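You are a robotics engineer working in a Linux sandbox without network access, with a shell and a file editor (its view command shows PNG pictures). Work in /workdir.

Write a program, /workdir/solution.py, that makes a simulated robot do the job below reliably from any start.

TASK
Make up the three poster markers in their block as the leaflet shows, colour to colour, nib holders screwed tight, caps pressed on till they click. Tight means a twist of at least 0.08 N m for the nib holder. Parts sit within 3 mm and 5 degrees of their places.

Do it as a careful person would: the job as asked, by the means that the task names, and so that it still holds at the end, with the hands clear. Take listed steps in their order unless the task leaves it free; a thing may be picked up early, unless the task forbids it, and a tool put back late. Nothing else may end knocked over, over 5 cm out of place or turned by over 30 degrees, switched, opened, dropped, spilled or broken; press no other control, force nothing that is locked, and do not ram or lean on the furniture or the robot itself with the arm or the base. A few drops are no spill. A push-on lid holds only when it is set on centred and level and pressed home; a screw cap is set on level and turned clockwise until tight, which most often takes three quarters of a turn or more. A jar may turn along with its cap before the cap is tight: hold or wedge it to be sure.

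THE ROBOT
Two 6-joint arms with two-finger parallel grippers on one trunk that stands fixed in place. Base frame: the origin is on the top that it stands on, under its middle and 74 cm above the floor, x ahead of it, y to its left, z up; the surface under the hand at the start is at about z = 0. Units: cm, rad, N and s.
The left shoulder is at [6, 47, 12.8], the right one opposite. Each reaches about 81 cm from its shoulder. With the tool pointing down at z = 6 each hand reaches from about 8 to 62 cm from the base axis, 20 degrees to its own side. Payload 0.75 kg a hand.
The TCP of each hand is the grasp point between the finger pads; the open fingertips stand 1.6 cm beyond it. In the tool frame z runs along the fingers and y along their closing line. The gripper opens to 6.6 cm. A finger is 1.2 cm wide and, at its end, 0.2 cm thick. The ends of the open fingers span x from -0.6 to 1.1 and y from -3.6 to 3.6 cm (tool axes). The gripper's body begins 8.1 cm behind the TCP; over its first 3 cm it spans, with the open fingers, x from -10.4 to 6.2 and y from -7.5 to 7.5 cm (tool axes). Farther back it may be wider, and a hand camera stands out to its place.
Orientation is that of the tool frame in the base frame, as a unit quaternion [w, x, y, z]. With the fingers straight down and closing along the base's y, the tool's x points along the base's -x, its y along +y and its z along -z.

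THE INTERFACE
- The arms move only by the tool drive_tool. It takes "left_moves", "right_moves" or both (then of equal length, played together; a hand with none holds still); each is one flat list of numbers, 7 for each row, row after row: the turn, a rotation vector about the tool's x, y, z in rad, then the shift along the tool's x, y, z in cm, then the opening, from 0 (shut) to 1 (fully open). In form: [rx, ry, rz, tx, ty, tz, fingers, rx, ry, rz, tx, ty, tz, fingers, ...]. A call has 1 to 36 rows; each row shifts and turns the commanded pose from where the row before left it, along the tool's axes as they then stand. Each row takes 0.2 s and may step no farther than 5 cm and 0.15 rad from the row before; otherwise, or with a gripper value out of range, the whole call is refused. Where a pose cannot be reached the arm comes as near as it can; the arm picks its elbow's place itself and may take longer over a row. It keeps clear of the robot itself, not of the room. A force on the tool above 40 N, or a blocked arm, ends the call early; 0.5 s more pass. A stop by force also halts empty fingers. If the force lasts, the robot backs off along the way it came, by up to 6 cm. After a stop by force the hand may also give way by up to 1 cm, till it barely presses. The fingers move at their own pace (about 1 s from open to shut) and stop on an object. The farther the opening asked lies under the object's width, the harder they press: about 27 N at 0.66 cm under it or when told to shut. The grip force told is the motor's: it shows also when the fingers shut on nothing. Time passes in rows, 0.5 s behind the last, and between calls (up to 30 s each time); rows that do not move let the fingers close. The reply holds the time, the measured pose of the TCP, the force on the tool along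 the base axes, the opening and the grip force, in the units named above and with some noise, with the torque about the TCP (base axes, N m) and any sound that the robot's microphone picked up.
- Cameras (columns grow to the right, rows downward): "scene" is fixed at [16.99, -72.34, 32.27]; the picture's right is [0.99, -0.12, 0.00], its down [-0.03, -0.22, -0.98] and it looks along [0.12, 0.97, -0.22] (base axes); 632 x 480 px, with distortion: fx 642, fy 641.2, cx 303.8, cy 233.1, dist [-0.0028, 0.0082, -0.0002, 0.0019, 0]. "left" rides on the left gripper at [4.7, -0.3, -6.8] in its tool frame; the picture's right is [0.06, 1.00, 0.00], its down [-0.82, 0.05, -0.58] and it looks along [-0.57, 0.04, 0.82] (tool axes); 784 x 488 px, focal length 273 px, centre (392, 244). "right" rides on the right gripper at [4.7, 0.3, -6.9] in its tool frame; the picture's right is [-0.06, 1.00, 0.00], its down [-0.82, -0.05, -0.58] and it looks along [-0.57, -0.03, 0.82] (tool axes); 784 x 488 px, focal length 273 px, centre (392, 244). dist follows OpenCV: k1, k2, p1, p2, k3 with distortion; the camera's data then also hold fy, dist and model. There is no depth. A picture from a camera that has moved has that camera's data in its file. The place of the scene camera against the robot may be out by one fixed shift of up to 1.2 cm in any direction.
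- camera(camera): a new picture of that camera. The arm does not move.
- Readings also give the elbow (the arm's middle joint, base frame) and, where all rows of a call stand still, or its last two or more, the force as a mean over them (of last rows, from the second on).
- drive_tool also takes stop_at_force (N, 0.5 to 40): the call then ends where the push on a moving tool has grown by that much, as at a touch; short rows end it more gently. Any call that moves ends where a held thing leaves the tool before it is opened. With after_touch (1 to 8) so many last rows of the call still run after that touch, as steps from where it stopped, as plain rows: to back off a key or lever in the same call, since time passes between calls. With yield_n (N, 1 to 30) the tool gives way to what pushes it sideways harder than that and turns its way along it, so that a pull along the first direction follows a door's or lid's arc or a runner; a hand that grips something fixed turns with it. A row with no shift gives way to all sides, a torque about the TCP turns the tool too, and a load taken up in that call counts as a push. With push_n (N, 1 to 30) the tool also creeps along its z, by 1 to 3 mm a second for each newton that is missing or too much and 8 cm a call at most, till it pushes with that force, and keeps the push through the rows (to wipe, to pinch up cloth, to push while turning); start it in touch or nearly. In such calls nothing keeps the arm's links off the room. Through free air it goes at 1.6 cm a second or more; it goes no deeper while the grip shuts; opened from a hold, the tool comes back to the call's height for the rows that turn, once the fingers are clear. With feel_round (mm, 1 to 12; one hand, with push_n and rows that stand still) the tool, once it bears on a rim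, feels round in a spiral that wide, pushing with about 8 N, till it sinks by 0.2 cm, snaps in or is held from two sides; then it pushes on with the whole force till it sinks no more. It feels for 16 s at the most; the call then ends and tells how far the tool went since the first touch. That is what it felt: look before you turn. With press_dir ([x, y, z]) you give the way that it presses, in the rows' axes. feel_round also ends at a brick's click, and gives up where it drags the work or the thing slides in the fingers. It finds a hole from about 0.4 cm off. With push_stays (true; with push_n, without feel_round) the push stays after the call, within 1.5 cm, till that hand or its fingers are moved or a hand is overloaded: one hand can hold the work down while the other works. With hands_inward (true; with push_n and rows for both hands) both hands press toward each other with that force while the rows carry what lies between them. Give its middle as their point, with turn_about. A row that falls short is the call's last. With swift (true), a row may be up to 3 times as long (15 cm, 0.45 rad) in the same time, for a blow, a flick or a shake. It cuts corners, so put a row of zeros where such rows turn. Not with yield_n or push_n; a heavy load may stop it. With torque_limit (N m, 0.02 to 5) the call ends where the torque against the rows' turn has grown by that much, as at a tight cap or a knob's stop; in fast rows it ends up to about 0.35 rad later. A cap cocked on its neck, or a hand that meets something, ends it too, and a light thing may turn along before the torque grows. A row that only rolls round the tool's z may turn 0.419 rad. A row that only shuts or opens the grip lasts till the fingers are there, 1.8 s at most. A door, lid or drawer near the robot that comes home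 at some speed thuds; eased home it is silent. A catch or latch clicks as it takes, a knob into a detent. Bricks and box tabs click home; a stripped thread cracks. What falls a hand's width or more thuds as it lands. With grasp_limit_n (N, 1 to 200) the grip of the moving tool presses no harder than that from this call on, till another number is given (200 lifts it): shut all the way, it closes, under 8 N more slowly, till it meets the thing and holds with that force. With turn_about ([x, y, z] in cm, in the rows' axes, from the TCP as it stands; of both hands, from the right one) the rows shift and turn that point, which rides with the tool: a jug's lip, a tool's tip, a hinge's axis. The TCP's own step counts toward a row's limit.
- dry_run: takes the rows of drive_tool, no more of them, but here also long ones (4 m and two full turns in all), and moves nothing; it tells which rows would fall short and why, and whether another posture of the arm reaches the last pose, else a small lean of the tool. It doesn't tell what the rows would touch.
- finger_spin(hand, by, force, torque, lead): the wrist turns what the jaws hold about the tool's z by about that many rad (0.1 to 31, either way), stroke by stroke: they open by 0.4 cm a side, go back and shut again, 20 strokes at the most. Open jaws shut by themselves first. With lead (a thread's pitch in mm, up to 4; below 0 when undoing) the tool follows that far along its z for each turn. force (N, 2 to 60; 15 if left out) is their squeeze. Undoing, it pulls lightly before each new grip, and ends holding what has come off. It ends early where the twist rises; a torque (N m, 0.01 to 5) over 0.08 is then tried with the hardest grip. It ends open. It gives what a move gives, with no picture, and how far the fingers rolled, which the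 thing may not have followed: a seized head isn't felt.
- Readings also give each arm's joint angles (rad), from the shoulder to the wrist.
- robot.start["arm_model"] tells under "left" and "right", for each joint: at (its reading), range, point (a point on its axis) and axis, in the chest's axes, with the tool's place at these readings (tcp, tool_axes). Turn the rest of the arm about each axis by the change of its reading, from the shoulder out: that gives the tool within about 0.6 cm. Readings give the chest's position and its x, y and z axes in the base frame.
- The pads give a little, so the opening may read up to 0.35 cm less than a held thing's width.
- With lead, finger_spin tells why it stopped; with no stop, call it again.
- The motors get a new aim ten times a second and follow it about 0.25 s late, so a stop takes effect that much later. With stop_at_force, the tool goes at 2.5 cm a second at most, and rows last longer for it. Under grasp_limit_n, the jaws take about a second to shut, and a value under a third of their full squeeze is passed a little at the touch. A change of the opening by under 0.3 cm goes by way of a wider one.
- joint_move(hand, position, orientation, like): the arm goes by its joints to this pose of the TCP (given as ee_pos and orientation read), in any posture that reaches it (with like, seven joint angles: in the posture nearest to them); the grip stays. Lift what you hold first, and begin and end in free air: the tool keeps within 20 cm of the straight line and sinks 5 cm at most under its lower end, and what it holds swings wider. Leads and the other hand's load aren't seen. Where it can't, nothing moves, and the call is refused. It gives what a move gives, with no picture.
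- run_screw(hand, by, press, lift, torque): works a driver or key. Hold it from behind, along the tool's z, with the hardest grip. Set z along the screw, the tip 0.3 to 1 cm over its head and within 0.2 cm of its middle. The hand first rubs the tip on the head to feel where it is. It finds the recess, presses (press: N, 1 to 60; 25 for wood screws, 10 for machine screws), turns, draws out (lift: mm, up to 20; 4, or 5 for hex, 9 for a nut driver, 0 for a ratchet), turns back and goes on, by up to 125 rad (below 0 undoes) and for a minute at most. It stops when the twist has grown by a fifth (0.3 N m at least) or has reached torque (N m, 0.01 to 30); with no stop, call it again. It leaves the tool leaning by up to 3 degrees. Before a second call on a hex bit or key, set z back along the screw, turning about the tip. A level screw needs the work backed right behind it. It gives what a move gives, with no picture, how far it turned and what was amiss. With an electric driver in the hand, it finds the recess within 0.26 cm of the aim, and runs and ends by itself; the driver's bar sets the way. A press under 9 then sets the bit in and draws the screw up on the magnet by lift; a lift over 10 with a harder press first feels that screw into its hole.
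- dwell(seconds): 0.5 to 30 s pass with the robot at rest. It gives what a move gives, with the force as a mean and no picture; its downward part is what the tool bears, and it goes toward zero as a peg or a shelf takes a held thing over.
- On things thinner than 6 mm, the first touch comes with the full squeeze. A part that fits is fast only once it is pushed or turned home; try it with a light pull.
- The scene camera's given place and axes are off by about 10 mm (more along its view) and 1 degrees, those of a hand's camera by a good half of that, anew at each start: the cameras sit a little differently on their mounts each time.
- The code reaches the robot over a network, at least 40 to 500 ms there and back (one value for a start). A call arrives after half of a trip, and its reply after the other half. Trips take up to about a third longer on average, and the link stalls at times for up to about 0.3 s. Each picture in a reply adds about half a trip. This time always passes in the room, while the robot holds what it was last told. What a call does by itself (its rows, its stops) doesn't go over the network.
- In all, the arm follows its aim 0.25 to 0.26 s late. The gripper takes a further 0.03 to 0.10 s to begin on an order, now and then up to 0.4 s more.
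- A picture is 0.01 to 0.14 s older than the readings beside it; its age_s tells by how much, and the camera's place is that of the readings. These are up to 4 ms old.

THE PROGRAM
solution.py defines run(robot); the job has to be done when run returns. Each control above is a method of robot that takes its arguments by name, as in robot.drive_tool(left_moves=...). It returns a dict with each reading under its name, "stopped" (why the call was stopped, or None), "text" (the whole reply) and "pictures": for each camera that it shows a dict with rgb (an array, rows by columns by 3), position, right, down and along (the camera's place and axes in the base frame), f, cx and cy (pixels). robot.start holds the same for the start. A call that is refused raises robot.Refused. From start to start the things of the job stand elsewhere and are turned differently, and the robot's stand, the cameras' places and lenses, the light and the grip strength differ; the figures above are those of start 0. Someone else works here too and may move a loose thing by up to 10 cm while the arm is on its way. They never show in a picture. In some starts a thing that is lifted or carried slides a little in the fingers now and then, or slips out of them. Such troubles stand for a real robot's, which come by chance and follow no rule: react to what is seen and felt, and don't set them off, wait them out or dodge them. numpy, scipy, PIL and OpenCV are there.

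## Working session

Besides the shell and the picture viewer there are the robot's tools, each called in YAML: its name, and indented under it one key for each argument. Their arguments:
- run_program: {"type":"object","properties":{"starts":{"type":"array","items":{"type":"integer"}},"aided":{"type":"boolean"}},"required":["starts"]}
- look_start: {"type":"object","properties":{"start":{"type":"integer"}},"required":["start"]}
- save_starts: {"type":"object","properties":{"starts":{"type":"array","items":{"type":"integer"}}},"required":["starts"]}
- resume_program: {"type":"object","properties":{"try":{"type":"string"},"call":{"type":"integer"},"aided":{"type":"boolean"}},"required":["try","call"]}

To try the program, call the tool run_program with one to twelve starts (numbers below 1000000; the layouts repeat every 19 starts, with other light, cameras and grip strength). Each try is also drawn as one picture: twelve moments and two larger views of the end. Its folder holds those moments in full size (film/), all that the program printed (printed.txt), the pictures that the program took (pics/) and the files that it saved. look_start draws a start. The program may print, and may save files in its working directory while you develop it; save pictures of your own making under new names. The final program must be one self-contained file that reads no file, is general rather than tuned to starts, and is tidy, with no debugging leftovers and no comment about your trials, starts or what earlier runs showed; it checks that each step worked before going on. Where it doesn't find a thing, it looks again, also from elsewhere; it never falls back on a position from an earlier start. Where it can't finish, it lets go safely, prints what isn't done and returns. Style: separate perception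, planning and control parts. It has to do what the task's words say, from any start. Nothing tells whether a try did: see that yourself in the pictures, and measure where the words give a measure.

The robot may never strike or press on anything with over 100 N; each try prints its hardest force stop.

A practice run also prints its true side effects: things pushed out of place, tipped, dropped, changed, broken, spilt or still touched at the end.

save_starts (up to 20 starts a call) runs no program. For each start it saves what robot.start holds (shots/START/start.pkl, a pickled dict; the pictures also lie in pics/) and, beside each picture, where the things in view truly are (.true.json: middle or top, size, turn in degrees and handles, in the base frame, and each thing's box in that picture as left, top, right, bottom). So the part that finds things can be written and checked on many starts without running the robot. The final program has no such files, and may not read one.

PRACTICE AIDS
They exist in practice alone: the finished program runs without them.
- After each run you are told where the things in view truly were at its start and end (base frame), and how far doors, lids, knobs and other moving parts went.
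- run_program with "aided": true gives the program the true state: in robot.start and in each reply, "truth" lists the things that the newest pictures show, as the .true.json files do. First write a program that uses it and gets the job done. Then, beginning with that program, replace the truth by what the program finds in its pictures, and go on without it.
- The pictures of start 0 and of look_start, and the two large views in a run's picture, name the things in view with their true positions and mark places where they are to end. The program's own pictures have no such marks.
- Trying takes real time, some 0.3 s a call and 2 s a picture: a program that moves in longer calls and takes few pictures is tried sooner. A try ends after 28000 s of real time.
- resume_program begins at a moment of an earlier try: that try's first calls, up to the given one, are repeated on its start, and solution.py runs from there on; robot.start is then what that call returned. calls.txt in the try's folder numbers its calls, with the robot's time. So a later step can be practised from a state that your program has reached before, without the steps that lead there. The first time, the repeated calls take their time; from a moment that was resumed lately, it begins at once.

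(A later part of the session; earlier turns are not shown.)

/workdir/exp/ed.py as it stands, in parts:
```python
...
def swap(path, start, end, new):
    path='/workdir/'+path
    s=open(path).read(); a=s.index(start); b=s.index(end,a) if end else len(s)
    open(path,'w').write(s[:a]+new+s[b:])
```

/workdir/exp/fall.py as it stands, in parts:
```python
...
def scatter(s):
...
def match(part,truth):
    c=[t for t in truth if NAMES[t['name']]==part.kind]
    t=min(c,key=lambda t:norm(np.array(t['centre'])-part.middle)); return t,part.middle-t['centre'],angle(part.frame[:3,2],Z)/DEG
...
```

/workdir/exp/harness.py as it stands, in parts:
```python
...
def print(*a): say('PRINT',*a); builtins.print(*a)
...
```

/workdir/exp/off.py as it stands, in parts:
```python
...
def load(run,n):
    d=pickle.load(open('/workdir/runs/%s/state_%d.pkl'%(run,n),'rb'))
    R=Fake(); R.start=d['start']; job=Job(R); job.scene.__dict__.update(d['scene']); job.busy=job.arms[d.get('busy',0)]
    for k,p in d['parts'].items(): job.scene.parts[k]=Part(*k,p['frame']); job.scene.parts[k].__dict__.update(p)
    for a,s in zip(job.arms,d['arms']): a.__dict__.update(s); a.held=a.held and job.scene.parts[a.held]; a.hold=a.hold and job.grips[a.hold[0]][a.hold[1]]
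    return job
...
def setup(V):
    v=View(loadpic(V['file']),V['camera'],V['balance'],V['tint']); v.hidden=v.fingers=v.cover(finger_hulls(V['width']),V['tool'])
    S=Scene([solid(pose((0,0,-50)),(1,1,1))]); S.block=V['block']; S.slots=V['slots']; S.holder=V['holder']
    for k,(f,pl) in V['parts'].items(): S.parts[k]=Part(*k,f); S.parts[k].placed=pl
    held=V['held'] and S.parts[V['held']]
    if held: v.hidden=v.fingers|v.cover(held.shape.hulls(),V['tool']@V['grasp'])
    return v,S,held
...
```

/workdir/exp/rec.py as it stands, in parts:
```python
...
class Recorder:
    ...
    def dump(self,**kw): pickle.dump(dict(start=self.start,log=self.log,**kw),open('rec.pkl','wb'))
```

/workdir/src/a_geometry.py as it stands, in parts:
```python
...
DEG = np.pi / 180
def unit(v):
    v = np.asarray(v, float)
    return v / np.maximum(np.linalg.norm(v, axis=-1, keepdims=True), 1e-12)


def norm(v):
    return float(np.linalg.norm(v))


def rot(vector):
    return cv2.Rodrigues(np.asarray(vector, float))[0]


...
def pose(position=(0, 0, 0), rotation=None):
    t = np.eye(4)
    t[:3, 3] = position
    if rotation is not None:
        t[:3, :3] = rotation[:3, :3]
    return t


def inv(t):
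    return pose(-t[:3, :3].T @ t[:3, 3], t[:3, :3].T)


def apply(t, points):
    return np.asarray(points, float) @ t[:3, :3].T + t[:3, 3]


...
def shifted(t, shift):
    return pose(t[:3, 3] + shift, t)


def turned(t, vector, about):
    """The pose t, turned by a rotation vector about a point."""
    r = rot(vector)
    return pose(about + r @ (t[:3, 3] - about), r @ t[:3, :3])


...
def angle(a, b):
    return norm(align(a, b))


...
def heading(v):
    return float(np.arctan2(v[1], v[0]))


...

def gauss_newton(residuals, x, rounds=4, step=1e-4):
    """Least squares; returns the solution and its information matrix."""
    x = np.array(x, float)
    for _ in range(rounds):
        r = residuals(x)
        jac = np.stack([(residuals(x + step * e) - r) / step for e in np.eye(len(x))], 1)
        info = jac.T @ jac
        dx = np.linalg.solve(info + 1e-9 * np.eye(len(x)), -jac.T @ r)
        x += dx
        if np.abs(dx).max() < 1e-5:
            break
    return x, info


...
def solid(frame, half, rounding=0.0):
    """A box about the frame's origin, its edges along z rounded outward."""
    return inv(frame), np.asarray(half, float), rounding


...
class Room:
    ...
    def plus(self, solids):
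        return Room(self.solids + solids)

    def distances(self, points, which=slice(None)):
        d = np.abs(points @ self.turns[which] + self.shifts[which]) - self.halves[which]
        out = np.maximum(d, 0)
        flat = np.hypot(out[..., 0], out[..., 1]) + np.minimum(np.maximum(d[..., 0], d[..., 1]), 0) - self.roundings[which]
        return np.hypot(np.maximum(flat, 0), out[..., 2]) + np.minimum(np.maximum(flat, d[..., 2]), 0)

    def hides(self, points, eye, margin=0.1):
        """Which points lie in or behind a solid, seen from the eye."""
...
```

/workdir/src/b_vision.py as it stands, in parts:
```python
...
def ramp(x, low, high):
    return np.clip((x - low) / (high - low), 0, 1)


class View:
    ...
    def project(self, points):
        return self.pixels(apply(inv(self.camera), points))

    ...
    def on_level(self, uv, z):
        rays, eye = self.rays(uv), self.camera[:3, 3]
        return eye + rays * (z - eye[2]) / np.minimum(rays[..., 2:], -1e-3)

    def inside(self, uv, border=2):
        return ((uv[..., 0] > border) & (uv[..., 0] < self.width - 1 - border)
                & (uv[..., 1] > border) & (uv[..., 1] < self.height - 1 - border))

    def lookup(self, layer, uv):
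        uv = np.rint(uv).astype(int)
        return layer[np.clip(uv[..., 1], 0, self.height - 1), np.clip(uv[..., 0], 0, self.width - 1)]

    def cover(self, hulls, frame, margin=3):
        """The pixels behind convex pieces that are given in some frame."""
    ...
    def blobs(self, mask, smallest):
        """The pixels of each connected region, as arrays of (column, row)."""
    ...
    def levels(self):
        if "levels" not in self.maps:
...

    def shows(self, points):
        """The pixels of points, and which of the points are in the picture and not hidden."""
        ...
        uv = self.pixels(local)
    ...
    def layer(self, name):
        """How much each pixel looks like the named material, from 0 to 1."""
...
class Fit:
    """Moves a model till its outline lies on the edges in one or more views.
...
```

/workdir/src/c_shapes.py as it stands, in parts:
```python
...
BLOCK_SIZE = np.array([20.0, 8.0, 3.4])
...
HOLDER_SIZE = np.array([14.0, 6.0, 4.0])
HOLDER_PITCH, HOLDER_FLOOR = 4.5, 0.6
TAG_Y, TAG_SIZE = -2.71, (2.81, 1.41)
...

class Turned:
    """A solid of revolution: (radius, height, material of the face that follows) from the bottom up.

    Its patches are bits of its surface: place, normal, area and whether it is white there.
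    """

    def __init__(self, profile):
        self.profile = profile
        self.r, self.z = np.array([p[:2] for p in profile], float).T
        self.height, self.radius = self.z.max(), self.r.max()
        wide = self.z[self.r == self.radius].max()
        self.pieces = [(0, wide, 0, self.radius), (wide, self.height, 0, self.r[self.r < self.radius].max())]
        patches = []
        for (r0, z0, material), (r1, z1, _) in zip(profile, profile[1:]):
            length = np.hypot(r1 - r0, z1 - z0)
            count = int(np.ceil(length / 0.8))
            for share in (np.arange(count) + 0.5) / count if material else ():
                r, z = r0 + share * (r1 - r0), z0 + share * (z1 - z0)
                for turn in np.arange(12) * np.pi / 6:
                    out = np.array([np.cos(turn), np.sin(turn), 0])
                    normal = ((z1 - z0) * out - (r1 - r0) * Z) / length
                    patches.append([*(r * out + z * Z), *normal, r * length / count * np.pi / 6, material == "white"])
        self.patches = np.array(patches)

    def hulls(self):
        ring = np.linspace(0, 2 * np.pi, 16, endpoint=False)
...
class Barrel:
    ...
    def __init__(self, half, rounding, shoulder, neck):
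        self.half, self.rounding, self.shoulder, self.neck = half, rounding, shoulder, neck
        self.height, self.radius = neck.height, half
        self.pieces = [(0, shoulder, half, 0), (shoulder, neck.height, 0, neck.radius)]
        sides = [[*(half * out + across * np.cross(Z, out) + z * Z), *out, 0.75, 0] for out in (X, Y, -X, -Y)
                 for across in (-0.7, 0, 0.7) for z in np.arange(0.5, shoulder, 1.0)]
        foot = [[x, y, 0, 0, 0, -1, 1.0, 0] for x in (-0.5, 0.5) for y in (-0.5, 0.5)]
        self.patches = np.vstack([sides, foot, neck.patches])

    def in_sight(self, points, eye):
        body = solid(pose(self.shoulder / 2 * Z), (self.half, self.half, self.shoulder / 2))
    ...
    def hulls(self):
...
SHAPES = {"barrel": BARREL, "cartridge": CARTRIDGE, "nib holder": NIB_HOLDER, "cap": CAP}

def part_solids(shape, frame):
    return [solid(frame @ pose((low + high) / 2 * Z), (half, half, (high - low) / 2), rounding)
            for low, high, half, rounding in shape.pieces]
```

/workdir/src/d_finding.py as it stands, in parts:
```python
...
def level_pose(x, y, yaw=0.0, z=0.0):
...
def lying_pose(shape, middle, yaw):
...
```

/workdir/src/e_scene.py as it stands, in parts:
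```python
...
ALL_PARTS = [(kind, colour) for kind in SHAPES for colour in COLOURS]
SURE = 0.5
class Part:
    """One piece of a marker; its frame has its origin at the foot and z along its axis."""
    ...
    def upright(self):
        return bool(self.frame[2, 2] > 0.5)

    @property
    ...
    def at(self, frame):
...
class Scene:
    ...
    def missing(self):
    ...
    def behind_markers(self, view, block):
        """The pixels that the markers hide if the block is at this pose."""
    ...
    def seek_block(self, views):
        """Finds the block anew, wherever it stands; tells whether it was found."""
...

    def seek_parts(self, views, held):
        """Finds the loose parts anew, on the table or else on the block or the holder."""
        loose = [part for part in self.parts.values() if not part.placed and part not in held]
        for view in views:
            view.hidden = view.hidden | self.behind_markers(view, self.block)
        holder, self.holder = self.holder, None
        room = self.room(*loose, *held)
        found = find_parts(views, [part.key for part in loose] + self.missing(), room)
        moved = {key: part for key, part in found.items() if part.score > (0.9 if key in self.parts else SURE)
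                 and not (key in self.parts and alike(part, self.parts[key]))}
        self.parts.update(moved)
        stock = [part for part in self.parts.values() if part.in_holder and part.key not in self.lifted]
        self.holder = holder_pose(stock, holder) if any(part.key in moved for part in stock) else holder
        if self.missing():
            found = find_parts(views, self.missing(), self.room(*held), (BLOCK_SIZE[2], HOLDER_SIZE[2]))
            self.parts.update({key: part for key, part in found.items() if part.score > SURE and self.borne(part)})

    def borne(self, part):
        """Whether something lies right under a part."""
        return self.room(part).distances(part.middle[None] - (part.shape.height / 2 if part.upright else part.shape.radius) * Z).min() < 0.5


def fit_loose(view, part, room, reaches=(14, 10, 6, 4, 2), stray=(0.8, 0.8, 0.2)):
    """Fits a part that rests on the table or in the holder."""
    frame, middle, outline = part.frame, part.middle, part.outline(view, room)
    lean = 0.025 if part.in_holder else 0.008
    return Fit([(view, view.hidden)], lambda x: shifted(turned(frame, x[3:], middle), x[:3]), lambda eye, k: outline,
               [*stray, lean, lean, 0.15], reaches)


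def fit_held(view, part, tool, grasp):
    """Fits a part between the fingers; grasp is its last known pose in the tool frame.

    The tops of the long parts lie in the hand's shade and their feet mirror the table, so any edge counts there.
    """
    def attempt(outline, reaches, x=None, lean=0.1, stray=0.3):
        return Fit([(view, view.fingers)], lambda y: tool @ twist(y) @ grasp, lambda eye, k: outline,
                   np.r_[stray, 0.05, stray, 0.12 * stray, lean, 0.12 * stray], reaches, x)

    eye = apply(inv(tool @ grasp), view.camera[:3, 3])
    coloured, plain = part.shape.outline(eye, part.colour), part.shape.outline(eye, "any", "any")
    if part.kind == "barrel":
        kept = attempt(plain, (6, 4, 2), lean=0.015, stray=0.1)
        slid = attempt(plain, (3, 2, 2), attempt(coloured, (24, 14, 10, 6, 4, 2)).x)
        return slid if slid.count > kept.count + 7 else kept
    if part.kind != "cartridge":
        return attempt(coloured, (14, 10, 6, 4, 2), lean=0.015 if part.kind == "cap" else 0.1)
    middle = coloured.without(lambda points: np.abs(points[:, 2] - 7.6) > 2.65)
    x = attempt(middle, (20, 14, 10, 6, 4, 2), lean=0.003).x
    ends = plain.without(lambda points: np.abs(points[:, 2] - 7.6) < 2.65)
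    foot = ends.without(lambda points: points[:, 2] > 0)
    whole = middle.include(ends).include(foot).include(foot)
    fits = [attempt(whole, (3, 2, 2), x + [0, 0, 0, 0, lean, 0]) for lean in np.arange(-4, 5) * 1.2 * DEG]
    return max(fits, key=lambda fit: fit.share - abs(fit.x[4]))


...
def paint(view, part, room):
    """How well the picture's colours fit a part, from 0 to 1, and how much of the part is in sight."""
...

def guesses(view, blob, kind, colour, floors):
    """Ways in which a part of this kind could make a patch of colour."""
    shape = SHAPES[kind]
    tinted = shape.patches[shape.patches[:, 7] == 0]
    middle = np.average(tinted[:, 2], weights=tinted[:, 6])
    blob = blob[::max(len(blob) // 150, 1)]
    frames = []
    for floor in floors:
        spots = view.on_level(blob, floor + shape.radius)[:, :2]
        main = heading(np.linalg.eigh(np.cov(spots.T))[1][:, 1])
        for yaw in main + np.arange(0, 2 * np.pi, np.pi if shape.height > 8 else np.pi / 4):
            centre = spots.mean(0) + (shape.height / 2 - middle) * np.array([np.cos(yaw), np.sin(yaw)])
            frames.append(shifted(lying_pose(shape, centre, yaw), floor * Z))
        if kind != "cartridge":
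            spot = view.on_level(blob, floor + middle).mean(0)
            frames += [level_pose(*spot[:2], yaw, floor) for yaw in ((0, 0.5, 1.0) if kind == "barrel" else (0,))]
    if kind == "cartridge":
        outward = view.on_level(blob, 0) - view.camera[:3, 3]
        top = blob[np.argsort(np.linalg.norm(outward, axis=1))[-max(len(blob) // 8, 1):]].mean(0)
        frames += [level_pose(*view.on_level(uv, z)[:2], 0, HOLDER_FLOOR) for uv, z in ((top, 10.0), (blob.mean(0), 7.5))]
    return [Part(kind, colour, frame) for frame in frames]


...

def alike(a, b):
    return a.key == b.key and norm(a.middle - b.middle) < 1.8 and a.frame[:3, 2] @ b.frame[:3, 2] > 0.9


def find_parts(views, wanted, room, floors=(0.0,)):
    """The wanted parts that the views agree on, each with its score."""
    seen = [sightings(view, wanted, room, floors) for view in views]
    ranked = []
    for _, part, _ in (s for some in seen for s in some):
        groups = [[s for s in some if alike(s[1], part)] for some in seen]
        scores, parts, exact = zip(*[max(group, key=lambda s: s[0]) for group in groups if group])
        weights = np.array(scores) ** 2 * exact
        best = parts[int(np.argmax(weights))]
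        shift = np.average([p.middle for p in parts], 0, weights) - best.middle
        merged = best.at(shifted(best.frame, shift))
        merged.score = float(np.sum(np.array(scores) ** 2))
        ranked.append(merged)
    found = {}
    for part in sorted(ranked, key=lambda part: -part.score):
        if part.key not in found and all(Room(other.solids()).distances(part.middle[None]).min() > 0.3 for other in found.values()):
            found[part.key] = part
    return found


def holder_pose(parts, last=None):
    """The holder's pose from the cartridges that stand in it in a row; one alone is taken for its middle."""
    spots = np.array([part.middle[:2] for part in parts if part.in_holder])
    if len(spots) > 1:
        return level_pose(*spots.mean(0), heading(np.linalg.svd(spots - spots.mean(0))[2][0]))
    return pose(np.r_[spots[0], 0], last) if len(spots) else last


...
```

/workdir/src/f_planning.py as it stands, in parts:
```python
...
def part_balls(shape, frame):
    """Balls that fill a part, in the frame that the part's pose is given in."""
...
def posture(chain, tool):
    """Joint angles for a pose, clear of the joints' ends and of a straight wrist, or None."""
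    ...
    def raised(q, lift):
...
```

View /workdir/view/c.png

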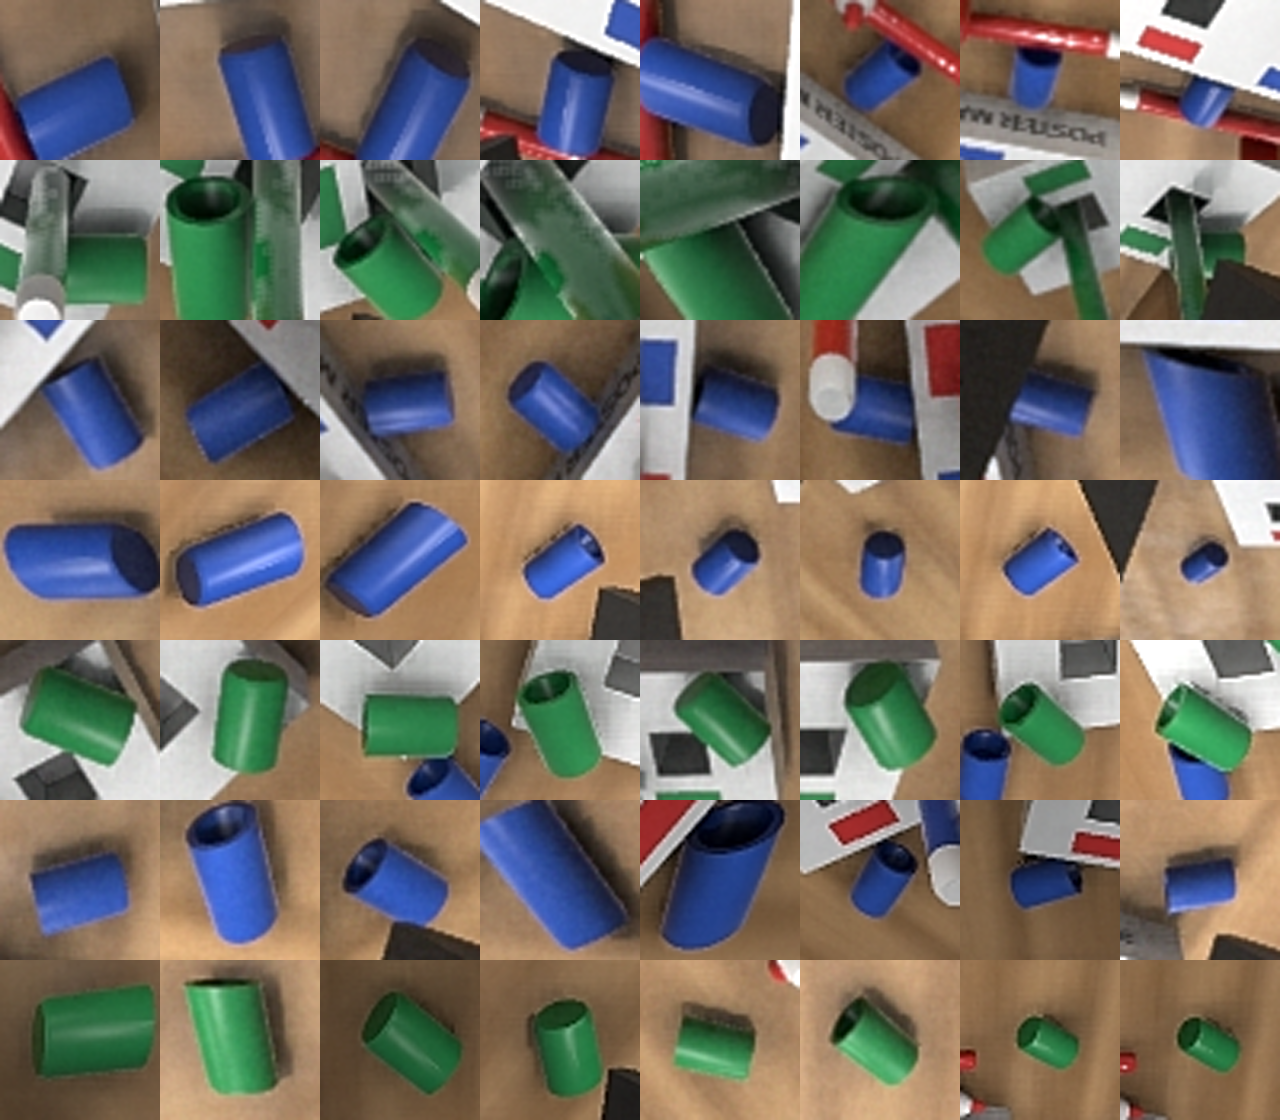

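```bash
cd /workdir; cp -r src bak/src_047; cat > /tmp/ed1.py <<'E'
from exp.ed import *
f='src/e_scene.py'
sub(f,'''        return bool(self.frame[2, 2] > 0.5)
''','''        return bool(self.frame[2, 2] > 0.95)

    @property
    def leaning(self):
        return bool(0.1 < abs(self.frame[2, 2]) < 0.95)

    @property
    def ends(self):
        return apply(self.frame, np.outer([0, self.shape.height], Z))
''')
swap(f,'''    def seek_parts(self''','''def fit_held(''','''    def seek_parts(self, views, held):
        """Finds the loose parts anew; those that were lost may have fallen and lie anyhow."""
        loose, lost = [part for part in self.parts.values() if not part.placed and part not in held], self.missing()
        for view in views:
            view.hidden = view.hidden | self.behind_markers(view, self.block)
        holder, self.holder = self.holder, None
        found = find_parts(views, [part.key for part in loose] + lost, self.room(*loose, *held), known=loose)
        moved = {key: part for key, part in found.items() if part.score > (SURE if key in lost else 0.9)
                 and not any(alike(part, known) for known in loose)}
        self.parts.update(moved)
        stock = [part for part in self.parts.values() if part.in_holder and part.key not in self.lifted]
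        self.holder = holder_pose(stock, holder) if any(part.key in moved for part in stock) else holder
        fallen = [key for key in lost if key in self.lifted or key not in moved]
        room = self.room(*held, *map(self.parts.get, fallen))
        for key in fallen:
            self.parts.pop(key, None)
        self.parts.update({key: part for key, part in find_parts(views, fallen, room, anyhow=True).items() if part.score > SURE})


def fit_loose(view, part, room, reaches=(14, 10, 6, 4, 2), stray=(0.8, 0.8, 0.2)):
    """Fits a part that rests on its support, stands in the holder or leans on something."""
    frame, outline = part.frame, part.outline(view, room)
    pivot = min(part.ends, key=lambda end: end[2]) if part.leaning else part.middle
    lean = 0.08 if part.leaning else 0.025 if part.in_holder else 0.008
    return Fit([(view, view.hidden)], lambda x: shifted(turned(frame, x[3:], pivot), x[:3]), lambda eye, k: outline,
               [*stray, lean, lean, 0.15], reaches)


''')
swap(f,'''def guesses(''','''def alike(''','''def hollowness(view, part, end):
    """How plainly an end of a cap looks open (up to 1) or closed (down to -1): its inside is unevenly lit."""
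    eye, ring = apply(inv(part.frame), view.camera[:3, 3]), np.linspace(0, 2 * np.pi, 12, endpoint=False)
    disc = np.vstack([np.c_[r * np.cos(ring), r * np.sin(ring), np.full(12, end)] for r in (0.25, 0.5, 0.7)])
    uv, shown = view.shows(apply(part.frame, disc))
    width = abs(unit(eye - end * Z)[2]) * (not 0 < eye[2] < part.shape.height) * view.focal[0] / norm(eye)
    facing = shown.all() and abs(eye[2] - end) < abs(eye[2] - part.shape.height / 2)
    return facing * ramp(width, 2.0, 4.5) * (2 * ramp(view.lookup(view.levels(), uv).mean(1).std(), 0.08, 0.2) - 1)


def either_way(view, part, score):
    """A cap as fitted and turned end over end, each with its share of the score."""
    lead = hollowness(view, part, 0.0) - hollowness(view, part, part.shape.height)
    over = part.at(part.frame @ pose(part.shape.height * Z, rot(np.pi * X)))
    return [(score * min(1, 0.75 + 0.6 * way * lead), cap) for way, cap in ((1, part), (-1, over))]


def level_guesses(view, blob, kind, floor):
    """Poses in which a part that stands or lies on a floor could make a patch of colour."""
    shape = SHAPES[kind]
    tinted = shape.patches[shape.patches[:, 7] == 0]
    middle = np.average(tinted[:, 2], weights=tinted[:, 6])
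    spots, frames = view.on_level(blob, floor + shape.radius)[:, :2], []
    main = heading(np.linalg.eigh(np.cov(spots.T))[1][:, 1])
    for yaw in main + np.arange(0, 2 * np.pi, np.pi if shape.height > 8 else np.pi / 4):
        centre = spots.mean(0) + (shape.height / 2 - middle) * np.array([np.cos(yaw), np.sin(yaw)])
        frames.append(shifted(lying_pose(shape, centre, yaw), floor * Z))
    if kind != "cartridge":
        spot = view.on_level(blob, floor + middle).mean(0)
        return frames + [level_pose(*spot[:2], yaw, floor) for yaw in ((0, 0.5, 1.0) if kind == "barrel" else (0,))]
    outward = view.on_level(blob, 0) - view.camera[:3, 3]
    top = blob[np.argsort(np.linalg.norm(outward, axis=1))[-max(len(blob) // 8, 1):]].mean(0)
    return frames + [level_pose(*view.on_level(uv, floor + z)[:2], 0, floor or HOLDER_FLOOR) for uv, z in ((top, 10.0), (blob.mean(0), 7.5))]


def leaning_guesses(view, blob, kind):
    """Poses in which a long part with only one end on the table could make a patch of colour."""
    shape, frames = SHAPES[kind], []
    length = shape.patches[shape.patches[:, 7] == 0, 2].max()
    along = blob[np.argsort(blob @ np.linalg.eigh(np.cov(blob.T))[1][:, 1])]
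    tips = [part.mean(0) for part in (along[:len(blob) // 15 + 1], along[-len(blob) // 15:])]
    for (below, above), height in itertools.product((tips, tips[::-1]), np.arange(2.5, length, 1.0) if length > 8 else ()):
        low, high = view.on_level(below, shape.radius), view.on_level(above, height)
        if 0.75 < norm(high - low) / length < 1.15:
            for axis in unit([high - low, low - high]):
                side = unit(np.cross(Z, axis))
                frames.append(pose((low + high - length * axis) / 2, np.c_[np.cross(side, axis), side, axis]))
    return frames


def can_rest(part, room):
    """Whether a part could stay as it is: in nothing, and flat on the table or else touching something."""
    gap = room.distances(part_balls(part.shape, part.frame)[:, :3]).min() - part.shape.radius
    on_table = not part.leaning and part.ends[:, 2].min() < 1.5
    return (on_table and part.in_holder) or -0.8 < gap < (np.inf if on_table else 0.8)


def guesses(view, blob, kind, colour, room, anyhow):
    """Ways in which a part of this kind could make a patch of colour."""
    blob = blob[::max(len(blob) // 150, 1)]
    frames = level_guesses(view, blob, kind, 0.0)
    if anyhow:
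        frames += [frame for floor in (BLOCK_SIZE[2], HOLDER_SIZE[2]) for frame in level_guesses(view, blob, kind, floor)]
        frames += leaning_guesses(view, blob, kind)
    parts = [Part(kind, colour, frame) for frame in frames]
    return [part for part in parts if -2 < part.middle[0] < 62 and abs(part.middle[1]) < 56 and (not anyhow or can_rest(part, room))]


def sightings(view, wanted, room, anyhow):
    """Everything in one view that may be a wanted (kind, colour), as (score, part, how exact)."""
    def around(part):
        return room.plus([solid(pose(part.frame[:3, 3] * [1, 1, 0]), (2, 2, HOLDER_SIZE[2]))]) if part.in_holder else room

    def looks(part, blob):
        fits, share = paint(view, part, around(part))
        covered = view.lookup(view.cover(part.shape.hulls(), part.frame, 1), blob).mean()
        return fits * covered * ramp(share, 0.2, 0.5) * (1.0 if anyhow or part.upright != (part.kind == "barrel") else 0.8)

    found, eye = [], view.camera[:3, 3]
    for colour in {colour for _, colour in wanted}:
        for blob in view.blobs((view.layer(colour) > 0.5) & ~view.hidden, 40):
            spot = view.on_level(blob.mean(0), 4.5)
            if norm(spot - eye) > 55 or room.hides(view.on_level(blob[::len(blob) // 20], 7.0 + 8 * anyhow), eye).all():
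                continue
            ranked = []
            for kind in [kind for kind, c in wanted if c == colour]:
                options = [(looks(part, blob), part) for part in guesses(view, blob, kind, colour, room, anyhow)]
                for way in ((True, False), (False, False), (False, True)):
                    ranked += sorted((o for o in options if (o[1].upright, o[1].leaning) == way), key=lambda o: -o[0])[:2 - way[0] + anyhow]
            for score, part in sorted(ranked, key=lambda o: -o[0])[:4 + 3 * anyhow]:
                if score > 0.15:
                    fit = fit_loose(view, part, around(part), (6, 4, 2), (1.2, 1.2, 0.3 if part.leaning else 0.03))
                    part.frame = fit.pose
                    score = fit.share * looks(part, blob) * ramp(fit.count, 5, 20)
                    ways = either_way(view, part, score) if anyhow and part.kind == "cap" else [(score, part)]
                    found += [(*way, 1 / norm(part.middle - eye) ** 2) for way in ways if way[0] > 0.2]
    return found


''')
sub(f,'''def find_parts(views, wanted, room, floors=(0.0,)):
    """The wanted parts that the views agree on, each with its score."""
    seen = [sightings(view, wanted, room, floors) for view in views]''','''def find_parts(views, wanted, room, known=(), anyhow=False):
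    """The wanted parts that the views agree on, each with its score; a part that is still at its known place goes first."""
    seen = [sightings(view, wanted, room, anyhow) for view in views]''')
sub(f,'''    for part in sorted(ranked, key=lambda part: -part.score):
        if part.key not in found''','''    for part in sorted(ranked, key=lambda part: -part.score * (3 if any(alike(part, other) for other in known) else 1)):
        if part.key not in found''')
sub(f,"a.frame[:3, 2] @ b.frame[:3, 2] > 0.9","a.frame[:3, 2] @ b.frame[:3, 2] > 0.9 and a.leaning == b.leaning")
E
./py /tmp/ed1.py
cat > exp/fall2.py <<'E'
# one lost part at a time, the others where the all-at-once search put them (if that agrees with the truth)
from exp.fall import *
for s in map(int,sys.argv[1:]):
    job,Vs,truth=scatter(s); S=job.scene; gone=S.missing(); t0=time.time(); S.lifted|=set(gone)
    views=[setup(V)[0] for V in Vs]
    S.seek_block(views); S.seek_parts(views,[None,None]); used=[]
    print('==',s,len(views),'%.0fs'%(time.time()-t0))
    for key in ALL_PARTS:
        if key in S.parts:
            p=S.parts[key]; t,e,tilt=match(p,truth); used.append(id(t))
            if key in gone: print('  ',str(p).ljust(17),t['centre'],'tilt',t['tilt'],'| %.0f'%tilt,'err',e.round(1),'score %.1f'%p.score,('yaw %s %.0f'%(t['yaw'],heading(p.frame[:3,2])/DEG) if p.kind=='cap' and t['tilt']>50 else ''),'' if norm(e)<1.3 and abs(tilt-t['tilt'])<12 else '<<<<')
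    for t in truth:
        if id(t) not in used: print('   NOT FOUND',t['name'],t['centre'],t['tilt'])
    pickle.dump({k:p.frame for k,p in S.parts.items()},open('/tmp/found%d.pkl'%s,'wb'))
E
(./py exp/fall2.py 46 47 48 > /tmp/fa.txt 2>&1 &  ./py exp/fall2.py 49 50 51 > /tmp/fb.txt 2>&1; wait); cat /tmp/fa.txt /tmp/fb.txt | grep -E "==|<<|NOT|yaw|Err|File|tilt (9|35|75|113|70) "
```

```text
== 46 20 47s
   blue cartridge    [27.7, -24.8, 2.7] tilt 113 | 116 err [-0.1 -0.2 -0.3] score 5.6  
   green nib holder  [45.6, 9.7, 4.7] tilt 70 | 90 err [-0.3 -0.4  0.3] score 0.8  <<<<
   blue cap          [39.9, 9.5, 4.3] tilt 70 | 90 err [-0.3 -0.7  0.6] score 4.6 yaw 157.0 50 <<<<
   NOT FOUND marker barrel [33.1, 9.4, 5.9] 0
   NOT FOUND ink cartridge [34.2, 7.5, 9.2] 9
== 47 20 32s
   green cap         [34.7, 12.8, 4.5] tilt 90 | 90 err [ 0.3 -0.9  0.3] score 0.6 yaw 96.0 4 
   blue cap          [22.5, 10.6, 1.1] tilt 90 | 90 err [ 0.4 -0.7  0. ] score 4.9 yaw -17.0 76 
   NOT FOUND nib holder [26.0, 5.4, 2.7] 0
== 48 20 33s
   blue cap          [19.8, -1.2, 1.1] tilt 90 | 90 err [0.4 0.1 0. ] score 5.2 yaw 75.0 -17 
== 49 20 47s
   green cartridge   [22.8, 10.8, 2.0] tilt 75 | 75 err [ 0.3 -0.5 -0.1] score 5.4  
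   red cap           [17.7, 12.3, 4.3] tilt 67 | 90 err [ 0.5 -0.2  0.3] score 2.8 yaw 45.0 -132 <<<<
   blue cap          [39.4, -4.0, 1.6] tilt 112 | 90 err [ 0.5 -0.5 -0.5] score 4.8 yaw 8.0 98 <<<<
== 50 20 38s
   green cap         [27.6, 2.1, 4.5] tilt 90 | 90 err [-0.   0.3  0.2] score 8.5 yaw -139.0 131 
   blue cap          [6.2, -12.7, 1.1] tilt 90 | 90 err [0.1 0.  0. ] score 4.9 yaw 140.0 50 
   NOT FOUND ink cartridge [34.6, -19.4, 9.8] 0
== 51 20 34s
   green cartridge   [22.7, 6.7, 5.8] tilt 35 | 6 err [ 0.3 -1.3  0.4] score 2.0  <<<<
   blue cartridge    [28.1, 4.3, 9.2] tilt 0 | 1 err [-1.  -2.9 -3.3] score 0.6  <<<<
   green cap         [14.9, -2.7, 1.1] tilt 90 | 90 err [-0.4 -0.   0. ] score 5.9 yaw 48.0 -44 
   blue cap          [37.4, 12.5, 1.1] tilt 90 | 90 err [-0.2 -0.3  0. ] score 7.3 yaw -69.0 20 
```

```bash
cd /workdir; cat > /tmp/ed2.py <<'E'
from exp.ed import *
f='src/e_scene.py'
sub(f,"-0.8 < gap < (np.inf if on_table else 0.8)","-0.8 < gap < (np.inf if on_table else 0.8 if part.leaning else 0.3)")
E
./py /tmp/ed2.py
cat > /tmp/c2.py <<'E'
from exp.fall import *
rows=[]
def row(s,centre,mark=None,half=25,k=8):
    job,Vs,truth=scatter(s); out=[]
    for V in sorted(Vs,key=lambda V:norm(V['camera'][:3,3]-centre)):
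        v=setup(V)[0]; uv,ok=v.shows(np.array([centre],float))
        if ok[0] and v.inside(uv[0],half+1) and len(out)<k:
            x,y=uv[0].astype(int); sc=80/half; im=cv2.resize(np.clip(v.image[y-half:y+half,x-half:x+half,::-1]*1.25,0,255).astype(np.uint8),None,fx=sc,fy=sc,interpolation=cv2.INTER_CUBIC)
            if mark is not None:
                p=(v.project(mark[:3,3][None])[0]-[x-half,y-half])*sc; cv2.circle(im,(int(p[0]),int(p[1])),4,(0,255,255),-1)
            out.append(im)
    while len(out)<k: out.append(np.zeros((160,160,3),np.uint8))
    rows.append(np.hstack(out))
for s,c in ((47,'blue'),(48,'blue'),(50,'green'),(50,'blue'),(51,'green'),(51,'blue')):
    F=pickle.load(open('/tmp/found%d.pkl'%s,'rb'))['cap',c]; row(s,apply(F,1.6*Z),F)
row(47,[26,5.4,2.7],half=50); row(50,[34.6,-19.4,9.8],half=80)
cv2.imwrite('view/c.png',np.vstack(rows))
E
./py /tmp/c2.py
```

```text
(no output)
```

View /workdir/view/c.png

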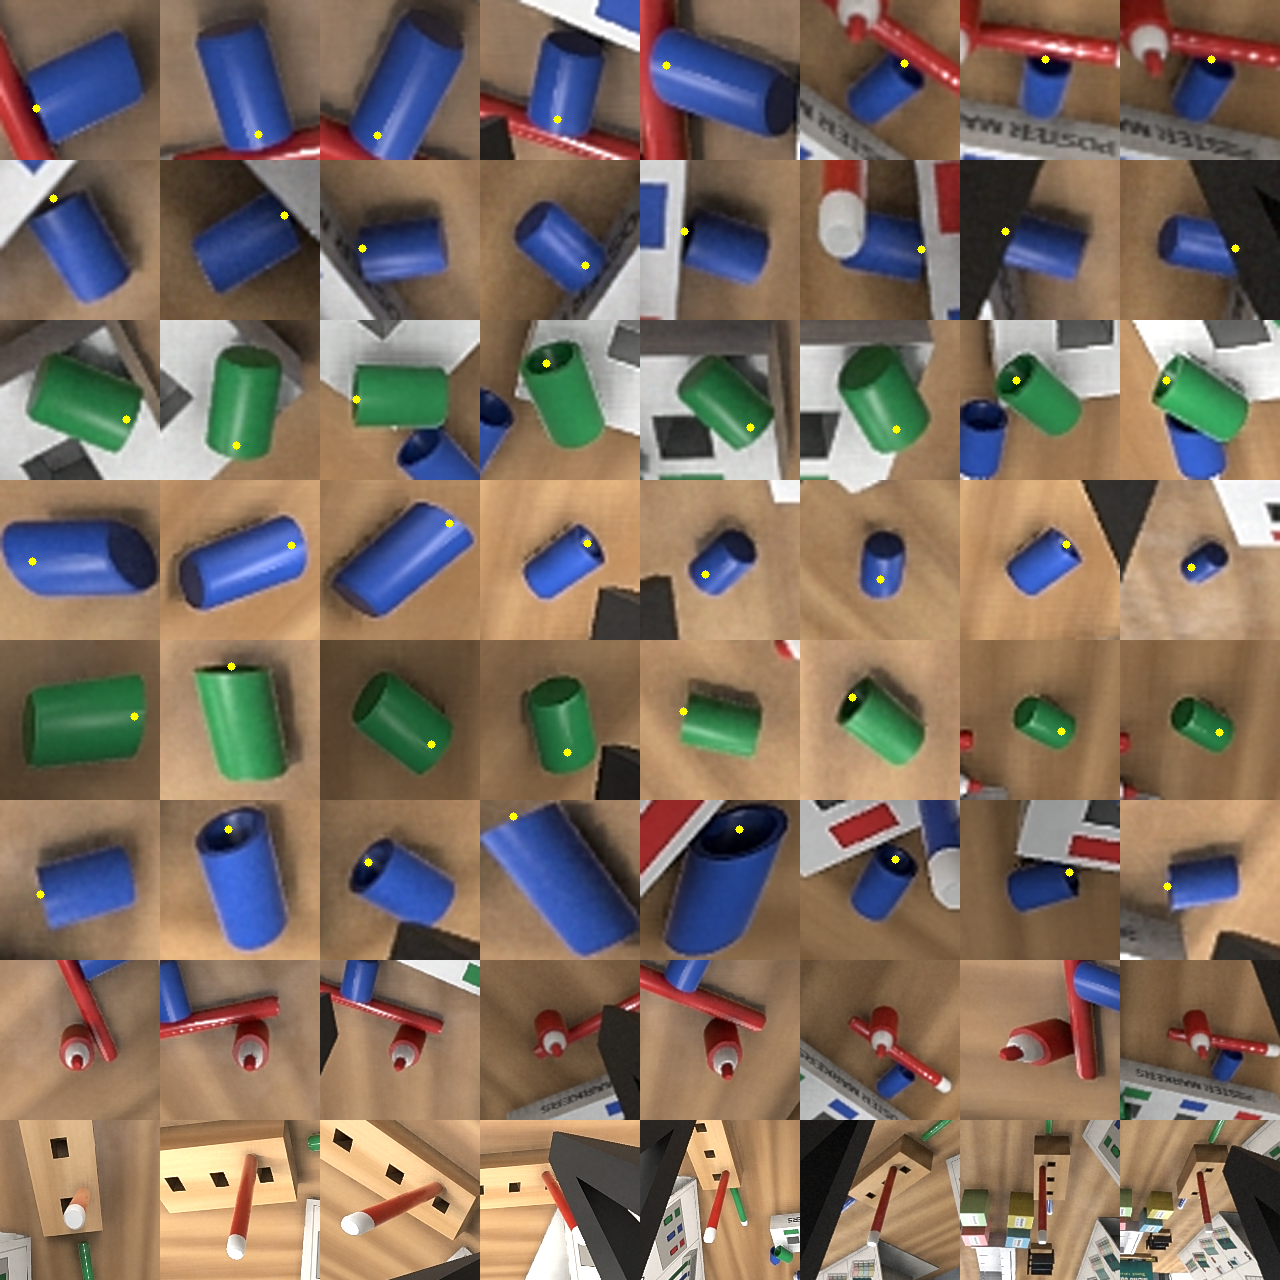

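```bash
cd /workdir; cat > /tmp/d1.py <<'E'
from exp.fall import *
job,Vs,truth=scatter(50); S=job.scene
views=[setup(V)[0] for V in Vs]; S.seek_block(views)
print(S.holder[:3,3],heading(S.holder[:3,0]),S.lifted)
room=S.room()
for v in views:
    r=sightings(v,[('cartridge','red')],room,True)
    print([(round(s,2),p.middle.round(1).tolist(),round(angle(p.frame[:3,2],Z)/DEG)) for s,p,_ in sorted(r,key=lambda o:-o[0])[:3]])
E
./py /tmp/d1.py
```

```text
[ 36.513 -22.787   0.   ] -1.5121152012592418 {('nib holder', 'green'), ('cartridge', 'green'), ('barrel', 'red'), ('cap', 'blue'), ('nib holder', 'blue'), ('cartridge', 'blue'), ('cap', 'green'), ('cap', 'red'), ('nib holder', 'red'), ('cartridge', 'red')}
[]
[]
[(np.float64(0.37), [39.1, 25.8, 0.6], 90)]
[(np.float64(0.3), [12.7, -3.1, 4.7], 42)]
[(np.float64(0.36), [37.5, -23.8, 4.6], 90), (np.float64(0.34), [49.8, 11.0, 9.2], 2), (np.float64(0.27), [35.1, -19.4, 6.4], 0)]
[(np.float64(0.7), [36.7, -14.6, 6.0], 17), (np.float64(0.68), [36.9, -14.1, 5.8], 13), (np.float64(0.66), [36.9, -14.1, 6.4], 0)]
[(np.float64(0.35), [17.1, 5.3, 2.8], 119), (np.float64(0.35), [17.0, 5.3, 2.7], 120), (np.float64(0.23), [34.6, -19.7, 6.4], 1)]
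[(np.float64(0.3), [18.7, 3.1, 3.8], 58), (np.float64(0.27), [18.6, 3.5, 3.4], 58), (np.float64(0.23), [39.6, 26.5, 0.6], 90)]
[]
[(np.float64(0.4), [37.7, -20.6, 5.8], 7), (np.float64(0.31), [40.1, -22.0, 4.6], 90), (np.float64(0.26), [37.8, -20.7, 6.4], 0)]
[(np.float64(0.2), [39.7, 26.3, 0.6], 90)]
[]
[(np.float64(0.69), [38.0, -24.6, 5.8], 18), (np.float64(0.63), [38.1, -24.7, 6.4], 0)]
[(np.float64(0.43), [13.7, -3.3, 4.8], 36)]
[]
[(np.float64(0.58), [39.4, -16.6, 4.6], 90), (np.float64(0.51), [39.7, -16.4, 4.0], 90)]
[(np.float64(0.33), [36.0, -16.5, 5.8], 8), (np.float64(0.32), [36.1, -16.5, 6.4], 1), (np.float64(0.21), [37.1, -14.1, 4.6], 90)]
[(np.float64(0.39), [13.7, -4.9, 5.8], 17), (np.float64(0.37), [13.7, -4.7, 5.3], 17), (np.float64(0.31), [39.7, 26.6, 0.6], 90)]
[]
[]
```

```bash
cd /workdir; cat > /tmp/d1.py <<'E'
from exp.fall import *
job,Vs,truth=scatter(50); S=job.scene
views=[setup(V)[0] for V in Vs]; S.seek_block(views)
print([t for V in Vs[:8] for t in V['truth'] if 'divider' in t['name']][:1])
room=S.room()
for k in (5,12,9):
    v=views[k]; P=Part('cartridge','red',level_pose(34.6,-19.4,0,4)); f=fit_loose(v,P,room); P.frame=f.pose
    print(k,v.camera[:3,3],P.middle,f.share,paint(v,P,room),can_rest(P,room))
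    uv=v.project(P.middle[None])[0]
    for blob in v.blobs((v.layer('red') > 0.5) & ~v.hidden, 40):
        if np.linalg.norm(blob-uv,axis=1).min()<10:
            print(len(blob),[(p.middle.round(1).tolist(),round(paint(v,p,room)[0],2),can_rest(p,room)) for fl in (3.4,4) for fr in level_guesses(v,blob,'cartridge',fl) for p in [P.at(fr)] if p.upright])
E
./py /tmp/d1.py
```

```text
[]
5 [ 23.878 -46.685  34.553] [ 34.989 -18.95    9.687] 0.9165400265837493 (0.9146013160047778, 1.0) True
508 [([34.9, -19.1, 9.2], 0.84, np.True_), ([34.4, -20.4, 9.2], 0.27, np.True_), ([34.6, -19.9, 9.8], 0.74, np.True_), ([34.2, -21.0, 9.8], 0.3, np.True_)]
12 [18.033 10.57  31.986] [ 34.842 -19.054   9.817] 0.7604714751878814 (0.875831393644908, 1.0) True
510 [([34.9, -19.1, 9.2], 0.73, np.True_), ([34.0, -17.6, 9.2], 0.22, np.True_), ([34.3, -18.2, 9.8], 0.64, np.True_), ([33.6, -16.8, 9.8], 0.22, np.True_)]
9 [ 19.706 -11.773  30.472] [ 34.874 -19.236   9.634] 0.8727480861875746 (0.8182157565562522, 1.0) True
972 [([34.5, -19.1, 9.2], 0.59, np.True_), ([33.9, -18.8, 9.2], 0.37, np.True_), ([34.0, -18.9, 9.8], 0.53, np.True_), ([33.5, -18.6, 9.8], 0.33, np.True_)]
```

```bash
cd /workdir; cat > /tmp/ed2.py <<'E'
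from exp.ed import *
f='src/e_scene.py'
swap(f,'''def guesses(''','''def sightings(''','''def guesses(view, blob, kind, colour, room, anyhow):
    """Ways in which a part of this kind could make a patch of colour, in groups of a like posture."""
    blob, groups = blob[::max(len(blob) // 150, 1)], []
    for floor in (0.0, BLOCK_SIZE[2], HOLDER_SIZE[2]) if anyhow else (0.0,):
        groups += [standing_guesses(view, blob, kind, floor), lying_guesses(view, blob, kind, floor)]
    groups += [leaning_guesses(view, blob, kind)] if anyhow and SHAPES[kind].height > 8 else []
    return [[part for frame in group for part in [Part(kind, colour, frame)]
             if -2 < part.middle[0] < 62 and abs(part.middle[1]) < 56 and (not anyhow or can_rest(part, room))] for group in groups]


''')
swap(f,'''def level_guesses(''','''def can_rest(''','''def standing_guesses(view, blob, kind, floor):
    if kind != "cartridge":
        spot = view.on_level(blob, floor + SHAPES[kind].tinted_middle).mean(0)
        return [level_pose(*spot[:2], yaw, floor) for yaw in ((0, 0.5, 1.0) if kind == "barrel" else (0,))]
    outward = view.on_level(blob, 0) - view.camera[:3, 3]
    top = blob[np.argsort(np.linalg.norm(outward, axis=1))[-max(len(blob) // 8, 1):]].mean(0)
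    foot = max(floor, HOLDER_FLOOR)
    return [level_pose(*view.on_level(uv, foot + z)[:2], 0, foot) for uv, z in ((top, 9.4), (blob.mean(0), 6.9))]


def lying_guesses(view, blob, kind, floor):
    shape = SHAPES[kind]
    spots = view.on_level(blob, floor + shape.radius)[:, :2]
    yaws = heading(main_direction(spots)) + np.arange(0, 2 * np.pi, np.pi if shape.height > 8 else np.pi / 4)
    centres = spots.mean(0) + (shape.height / 2 - shape.tinted_middle) * np.c_[np.cos(yaws), np.sin(yaws)]
    return [shifted(lying_pose(shape, centre, yaw), floor * Z) for centre, yaw in zip(centres, yaws)]


def leaning_guesses(view, blob, kind):
    """Poses of a long part with one end on the table and the other raised."""
    shape, frames = SHAPES[kind], []
    length, along = 2 * shape.tinted_middle, blob[np.argsort(blob @ main_direction(blob))]
    tips = [tip.mean(0) for tip in (along[:len(blob) // 15], along[-len(blob) // 15:])]
    for (below, above), height in itertools.product((tips, tips[::-1]), np.arange(2.5, length, 1.0)):
        low, high = view.on_level(below, shape.radius), view.on_level(above, height)
        for axis in unit([high - low, low - high]) if 0.75 < norm(high - low) / length < 1.15 else ():
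            side = unit(np.cross(Z, axis))
            frames.append(pose((low + high - length * axis) / 2, np.c_[np.cross(side, axis), side, axis]))
    return frames


''')
swap(f,'''                options = [(looks(part, blob), part) for part in guesses''','''                if score > 0.15:''','''                for group in guesses(view, blob, kind, colour, room, anyhow):
                    options = sorted(((looks(part, blob), part) for part in group), key=lambda o: -o[0])
                    ranked += options[:1 if group and group[0].upright else 2]
            for score, part in sorted(ranked, key=lambda o: -o[0])[:4 + 4 * anyhow]:
''')
sub(f,'''        for key in fallen:
            self.parts.pop(key, None)
''','''        self.parts = {key: part for key, part in self.parts.items() if key not in fallen}
        for view in views:
            view.hidden = view.hidden | view.cover([apply(part.frame, hull) for part in self.parts.values() if part not in held
                                                    for hull in part.shape.hulls()], np.eye(4))
''')
f='src/c_shapes.py'
sub(f,'''        self.patches = np.array(patches)
''','''        self.patches = np.array(patches)
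        self.tinted_middle = tinted_middle(self.patches)
''')
sub(f,'''        self.patches = np.vstack([sides, foot, neck.patches])
''','''        self.patches = np.vstack([sides, foot, neck.patches])
        self.tinted_middle = tinted_middle(self.patches)
''')
sub(f,'''class Turned:''','''def tinted_middle(patches):
    """How high the middle of a part's coloured surface is."""
    return np.average(patches[:, 2], weights=patches[:, 6] * (1 - patches[:, 7]))


class Turned:''')
sub('src/a_geometry.py','''def gauss_newton(''','''def main_direction(points):
    return np.linalg.eigh(np.cov(points.T))[1][:, -1]


def gauss_newton(''')
sub('src/e_scene.py',"heading(np.linalg.svd(spots - spots.mean(0))[2][0])","heading(main_direction(spots))")
sub('src/c_shapes.py',"HOLDER_PITCH, HOLDER_FLOOR = 4.5, 0.6","HOLDER_FLOOR = 0.6")
E
./py /tmp/ed2.py; grep -n HOLDER_PITCH src/*.py
(./py exp/fall2.py 46 47 48 > /tmp/fa.txt 2>&1 &  ./py exp/fall2.py 49 50 51 > /tmp/fb.txt 2>&1; wait); cat /tmp/fa.txt /tmp/fb.txt | grep -E "==|<<|NOT|Err|File|, [4-9]\.[0-9]\] tilt"
```

```text
  File "/workdir/exp/fall2.py", line 2, in <module>
  File "/workdir/exp/fall.py", line 2, in <module>
  File "/workdir/exp/off.py", line 2, in <module>
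  File "/workdir/dev.py", line 3, in <module>
  File "all.py", line 677, in <module>
  File "all.py", line 584, in __init__
  File "all.py", line 558, in tinted_middle
    raise ZeroDivisionError(
ZeroDivisionError: Weights sum to zero, can't be normalized
  File "/workdir/exp/fall2.py", line 2, in <module>
  File "/workdir/exp/fall.py", line 2, in <module>
  File "/workdir/exp/off.py", line 2, in <module>
  File "/workdir/dev.py", line 3, in <module>
  File "all.py", line 677, in <module>
  File "all.py", line 584, in __init__
  File "all.py", line 558, in tinted_middle
    raise ZeroDivisionError(
ZeroDivisionError: Weights sum to zero, can't be normalized
```

```bash
cd /workdir; cat > /tmp/ed2.py <<'E'
from exp.ed import *
f='src/c_shapes.py'
sub(f,"        self.tinted_middle = tinted_middle(self.patches)\n","",2)
swap(f,'def tinted_middle(','class Turned:','')
sub(f,'''def part_solids(''','''def tinted_middle(shape):
    """How high the middle of a part's coloured surface is."""
    return np.average(shape.patches[:, 2], weights=shape.patches[:, 6] * (1 - shape.patches[:, 7]))


def part_solids(''')
f='src/e_scene.py'
sub(f,"SHAPES[kind].tinted_middle","tinted_middle(SHAPES[kind])")
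sub(f,"shape.tinted_middle","tinted_middle(shape)",5)
E
./py /tmp/ed2.py
(./py exp/fall2.py 46 47 48 > /tmp/fa.txt 2>&1 &  ./py exp/fall2.py 49 50 51 > /tmp/fb.txt 2>&1; wait); cat /tmp/fa.txt /tmp/fb.txt | grep -E "==|<<|NOT|Err|File|, [4-9]\.[0-9]\] tilt"
```

```text
== 46 20 25s
   red cartridge     [34.2, 7.5, 9.2] tilt 9 | 8 err [ 0.1  0.2 -0.1] score 0.6  
   green nib holder  [45.6, 9.7, 4.7] tilt 70 | 90 err [ 0.  -0.4 -0.1] score 0.7  <<<<
   blue nib holder   [31.0, 11.1, 6.1] tilt 0 | 0 err [ 0.1 -0.  -0.1] score 4.9  
   blue cap          [39.9, 9.5, 4.3] tilt 70 | 90 err [-0.1 -0.3  0.2] score 4.3 yaw 157.0 50 <<<<
   NOT FOUND marker barrel [33.1, 9.4, 5.9] 0
== 47 20 23s
   green cartridge   [33.0, 14.5, 6.6] tilt 0 | 1 err [ 0.6 -0.9 -0.4] score 1.2  
   green cap         [34.7, 12.8, 4.5] tilt 90 | 90 err [ 0.4 -0.9  0. ] score 0.6 yaw 96.0 4 
   NOT FOUND nib holder [26.0, 5.4, 2.7] 0
== 48 20 26s
   red barrel        [15.2, -3.8, 8.5] tilt 0 | 0 err [ 0.2  0.2 -0. ] score 1.7  
   red cartridge     [20.1, -8.8, 5.8] tilt 0 | 1 err [0.3 0.2 0.4] score 4.5  
   green cartridge   [27.4, -5.6, 5.8] tilt 0 | 2 err [ 0.3  0.1 -0. ] score 5.5  
== 49 20 27s
   red cap           [17.7, 12.3, 4.3] tilt 67 | 90 err [ 0.5 -0.2  0.2] score 2.7 yaw 45.0 -132 <<<<
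   blue cap          [39.4, -4.0, 1.6] tilt 112 | 90 err [ 0.5 -0.5 -0.5] score 4.7 yaw 8.0 98 <<<<
== 50 20 28s
   red cartridge     [34.6, -19.4, 9.8] tilt 0 | 1 err [ 0.6  0.3 -0.6] score 3.2  
   green nib holder  [21.7, -0.8, 4.6] tilt 90 | 90 err [0.  0.1 0. ] score 1.5  
   green cap         [27.6, 2.1, 4.5] tilt 90 | 90 err [0.  0.2 0. ] score 8.4 yaw -139.0 131 
== 51 20 28s
   red barrel        [24.1, 9.1, 4.5] tilt 90 | 90 err [-0.2 -0.2 -0. ] score 3.9  
   green cartridge   [22.7, 6.7, 5.8] tilt 35 | 6 err [ 0.3 -1.3  0.4] score 1.5  <<<<
   blue cartridge    [28.1, 4.3, 9.2] tilt 0 | 1 err [-0.2 -0.2 -0.1] score 2.6  
   blue nib holder   [31.7, 4.1, 4.6] tilt 90 | 90 err [-0.3 -0.3  0. ] score 3.2  
```

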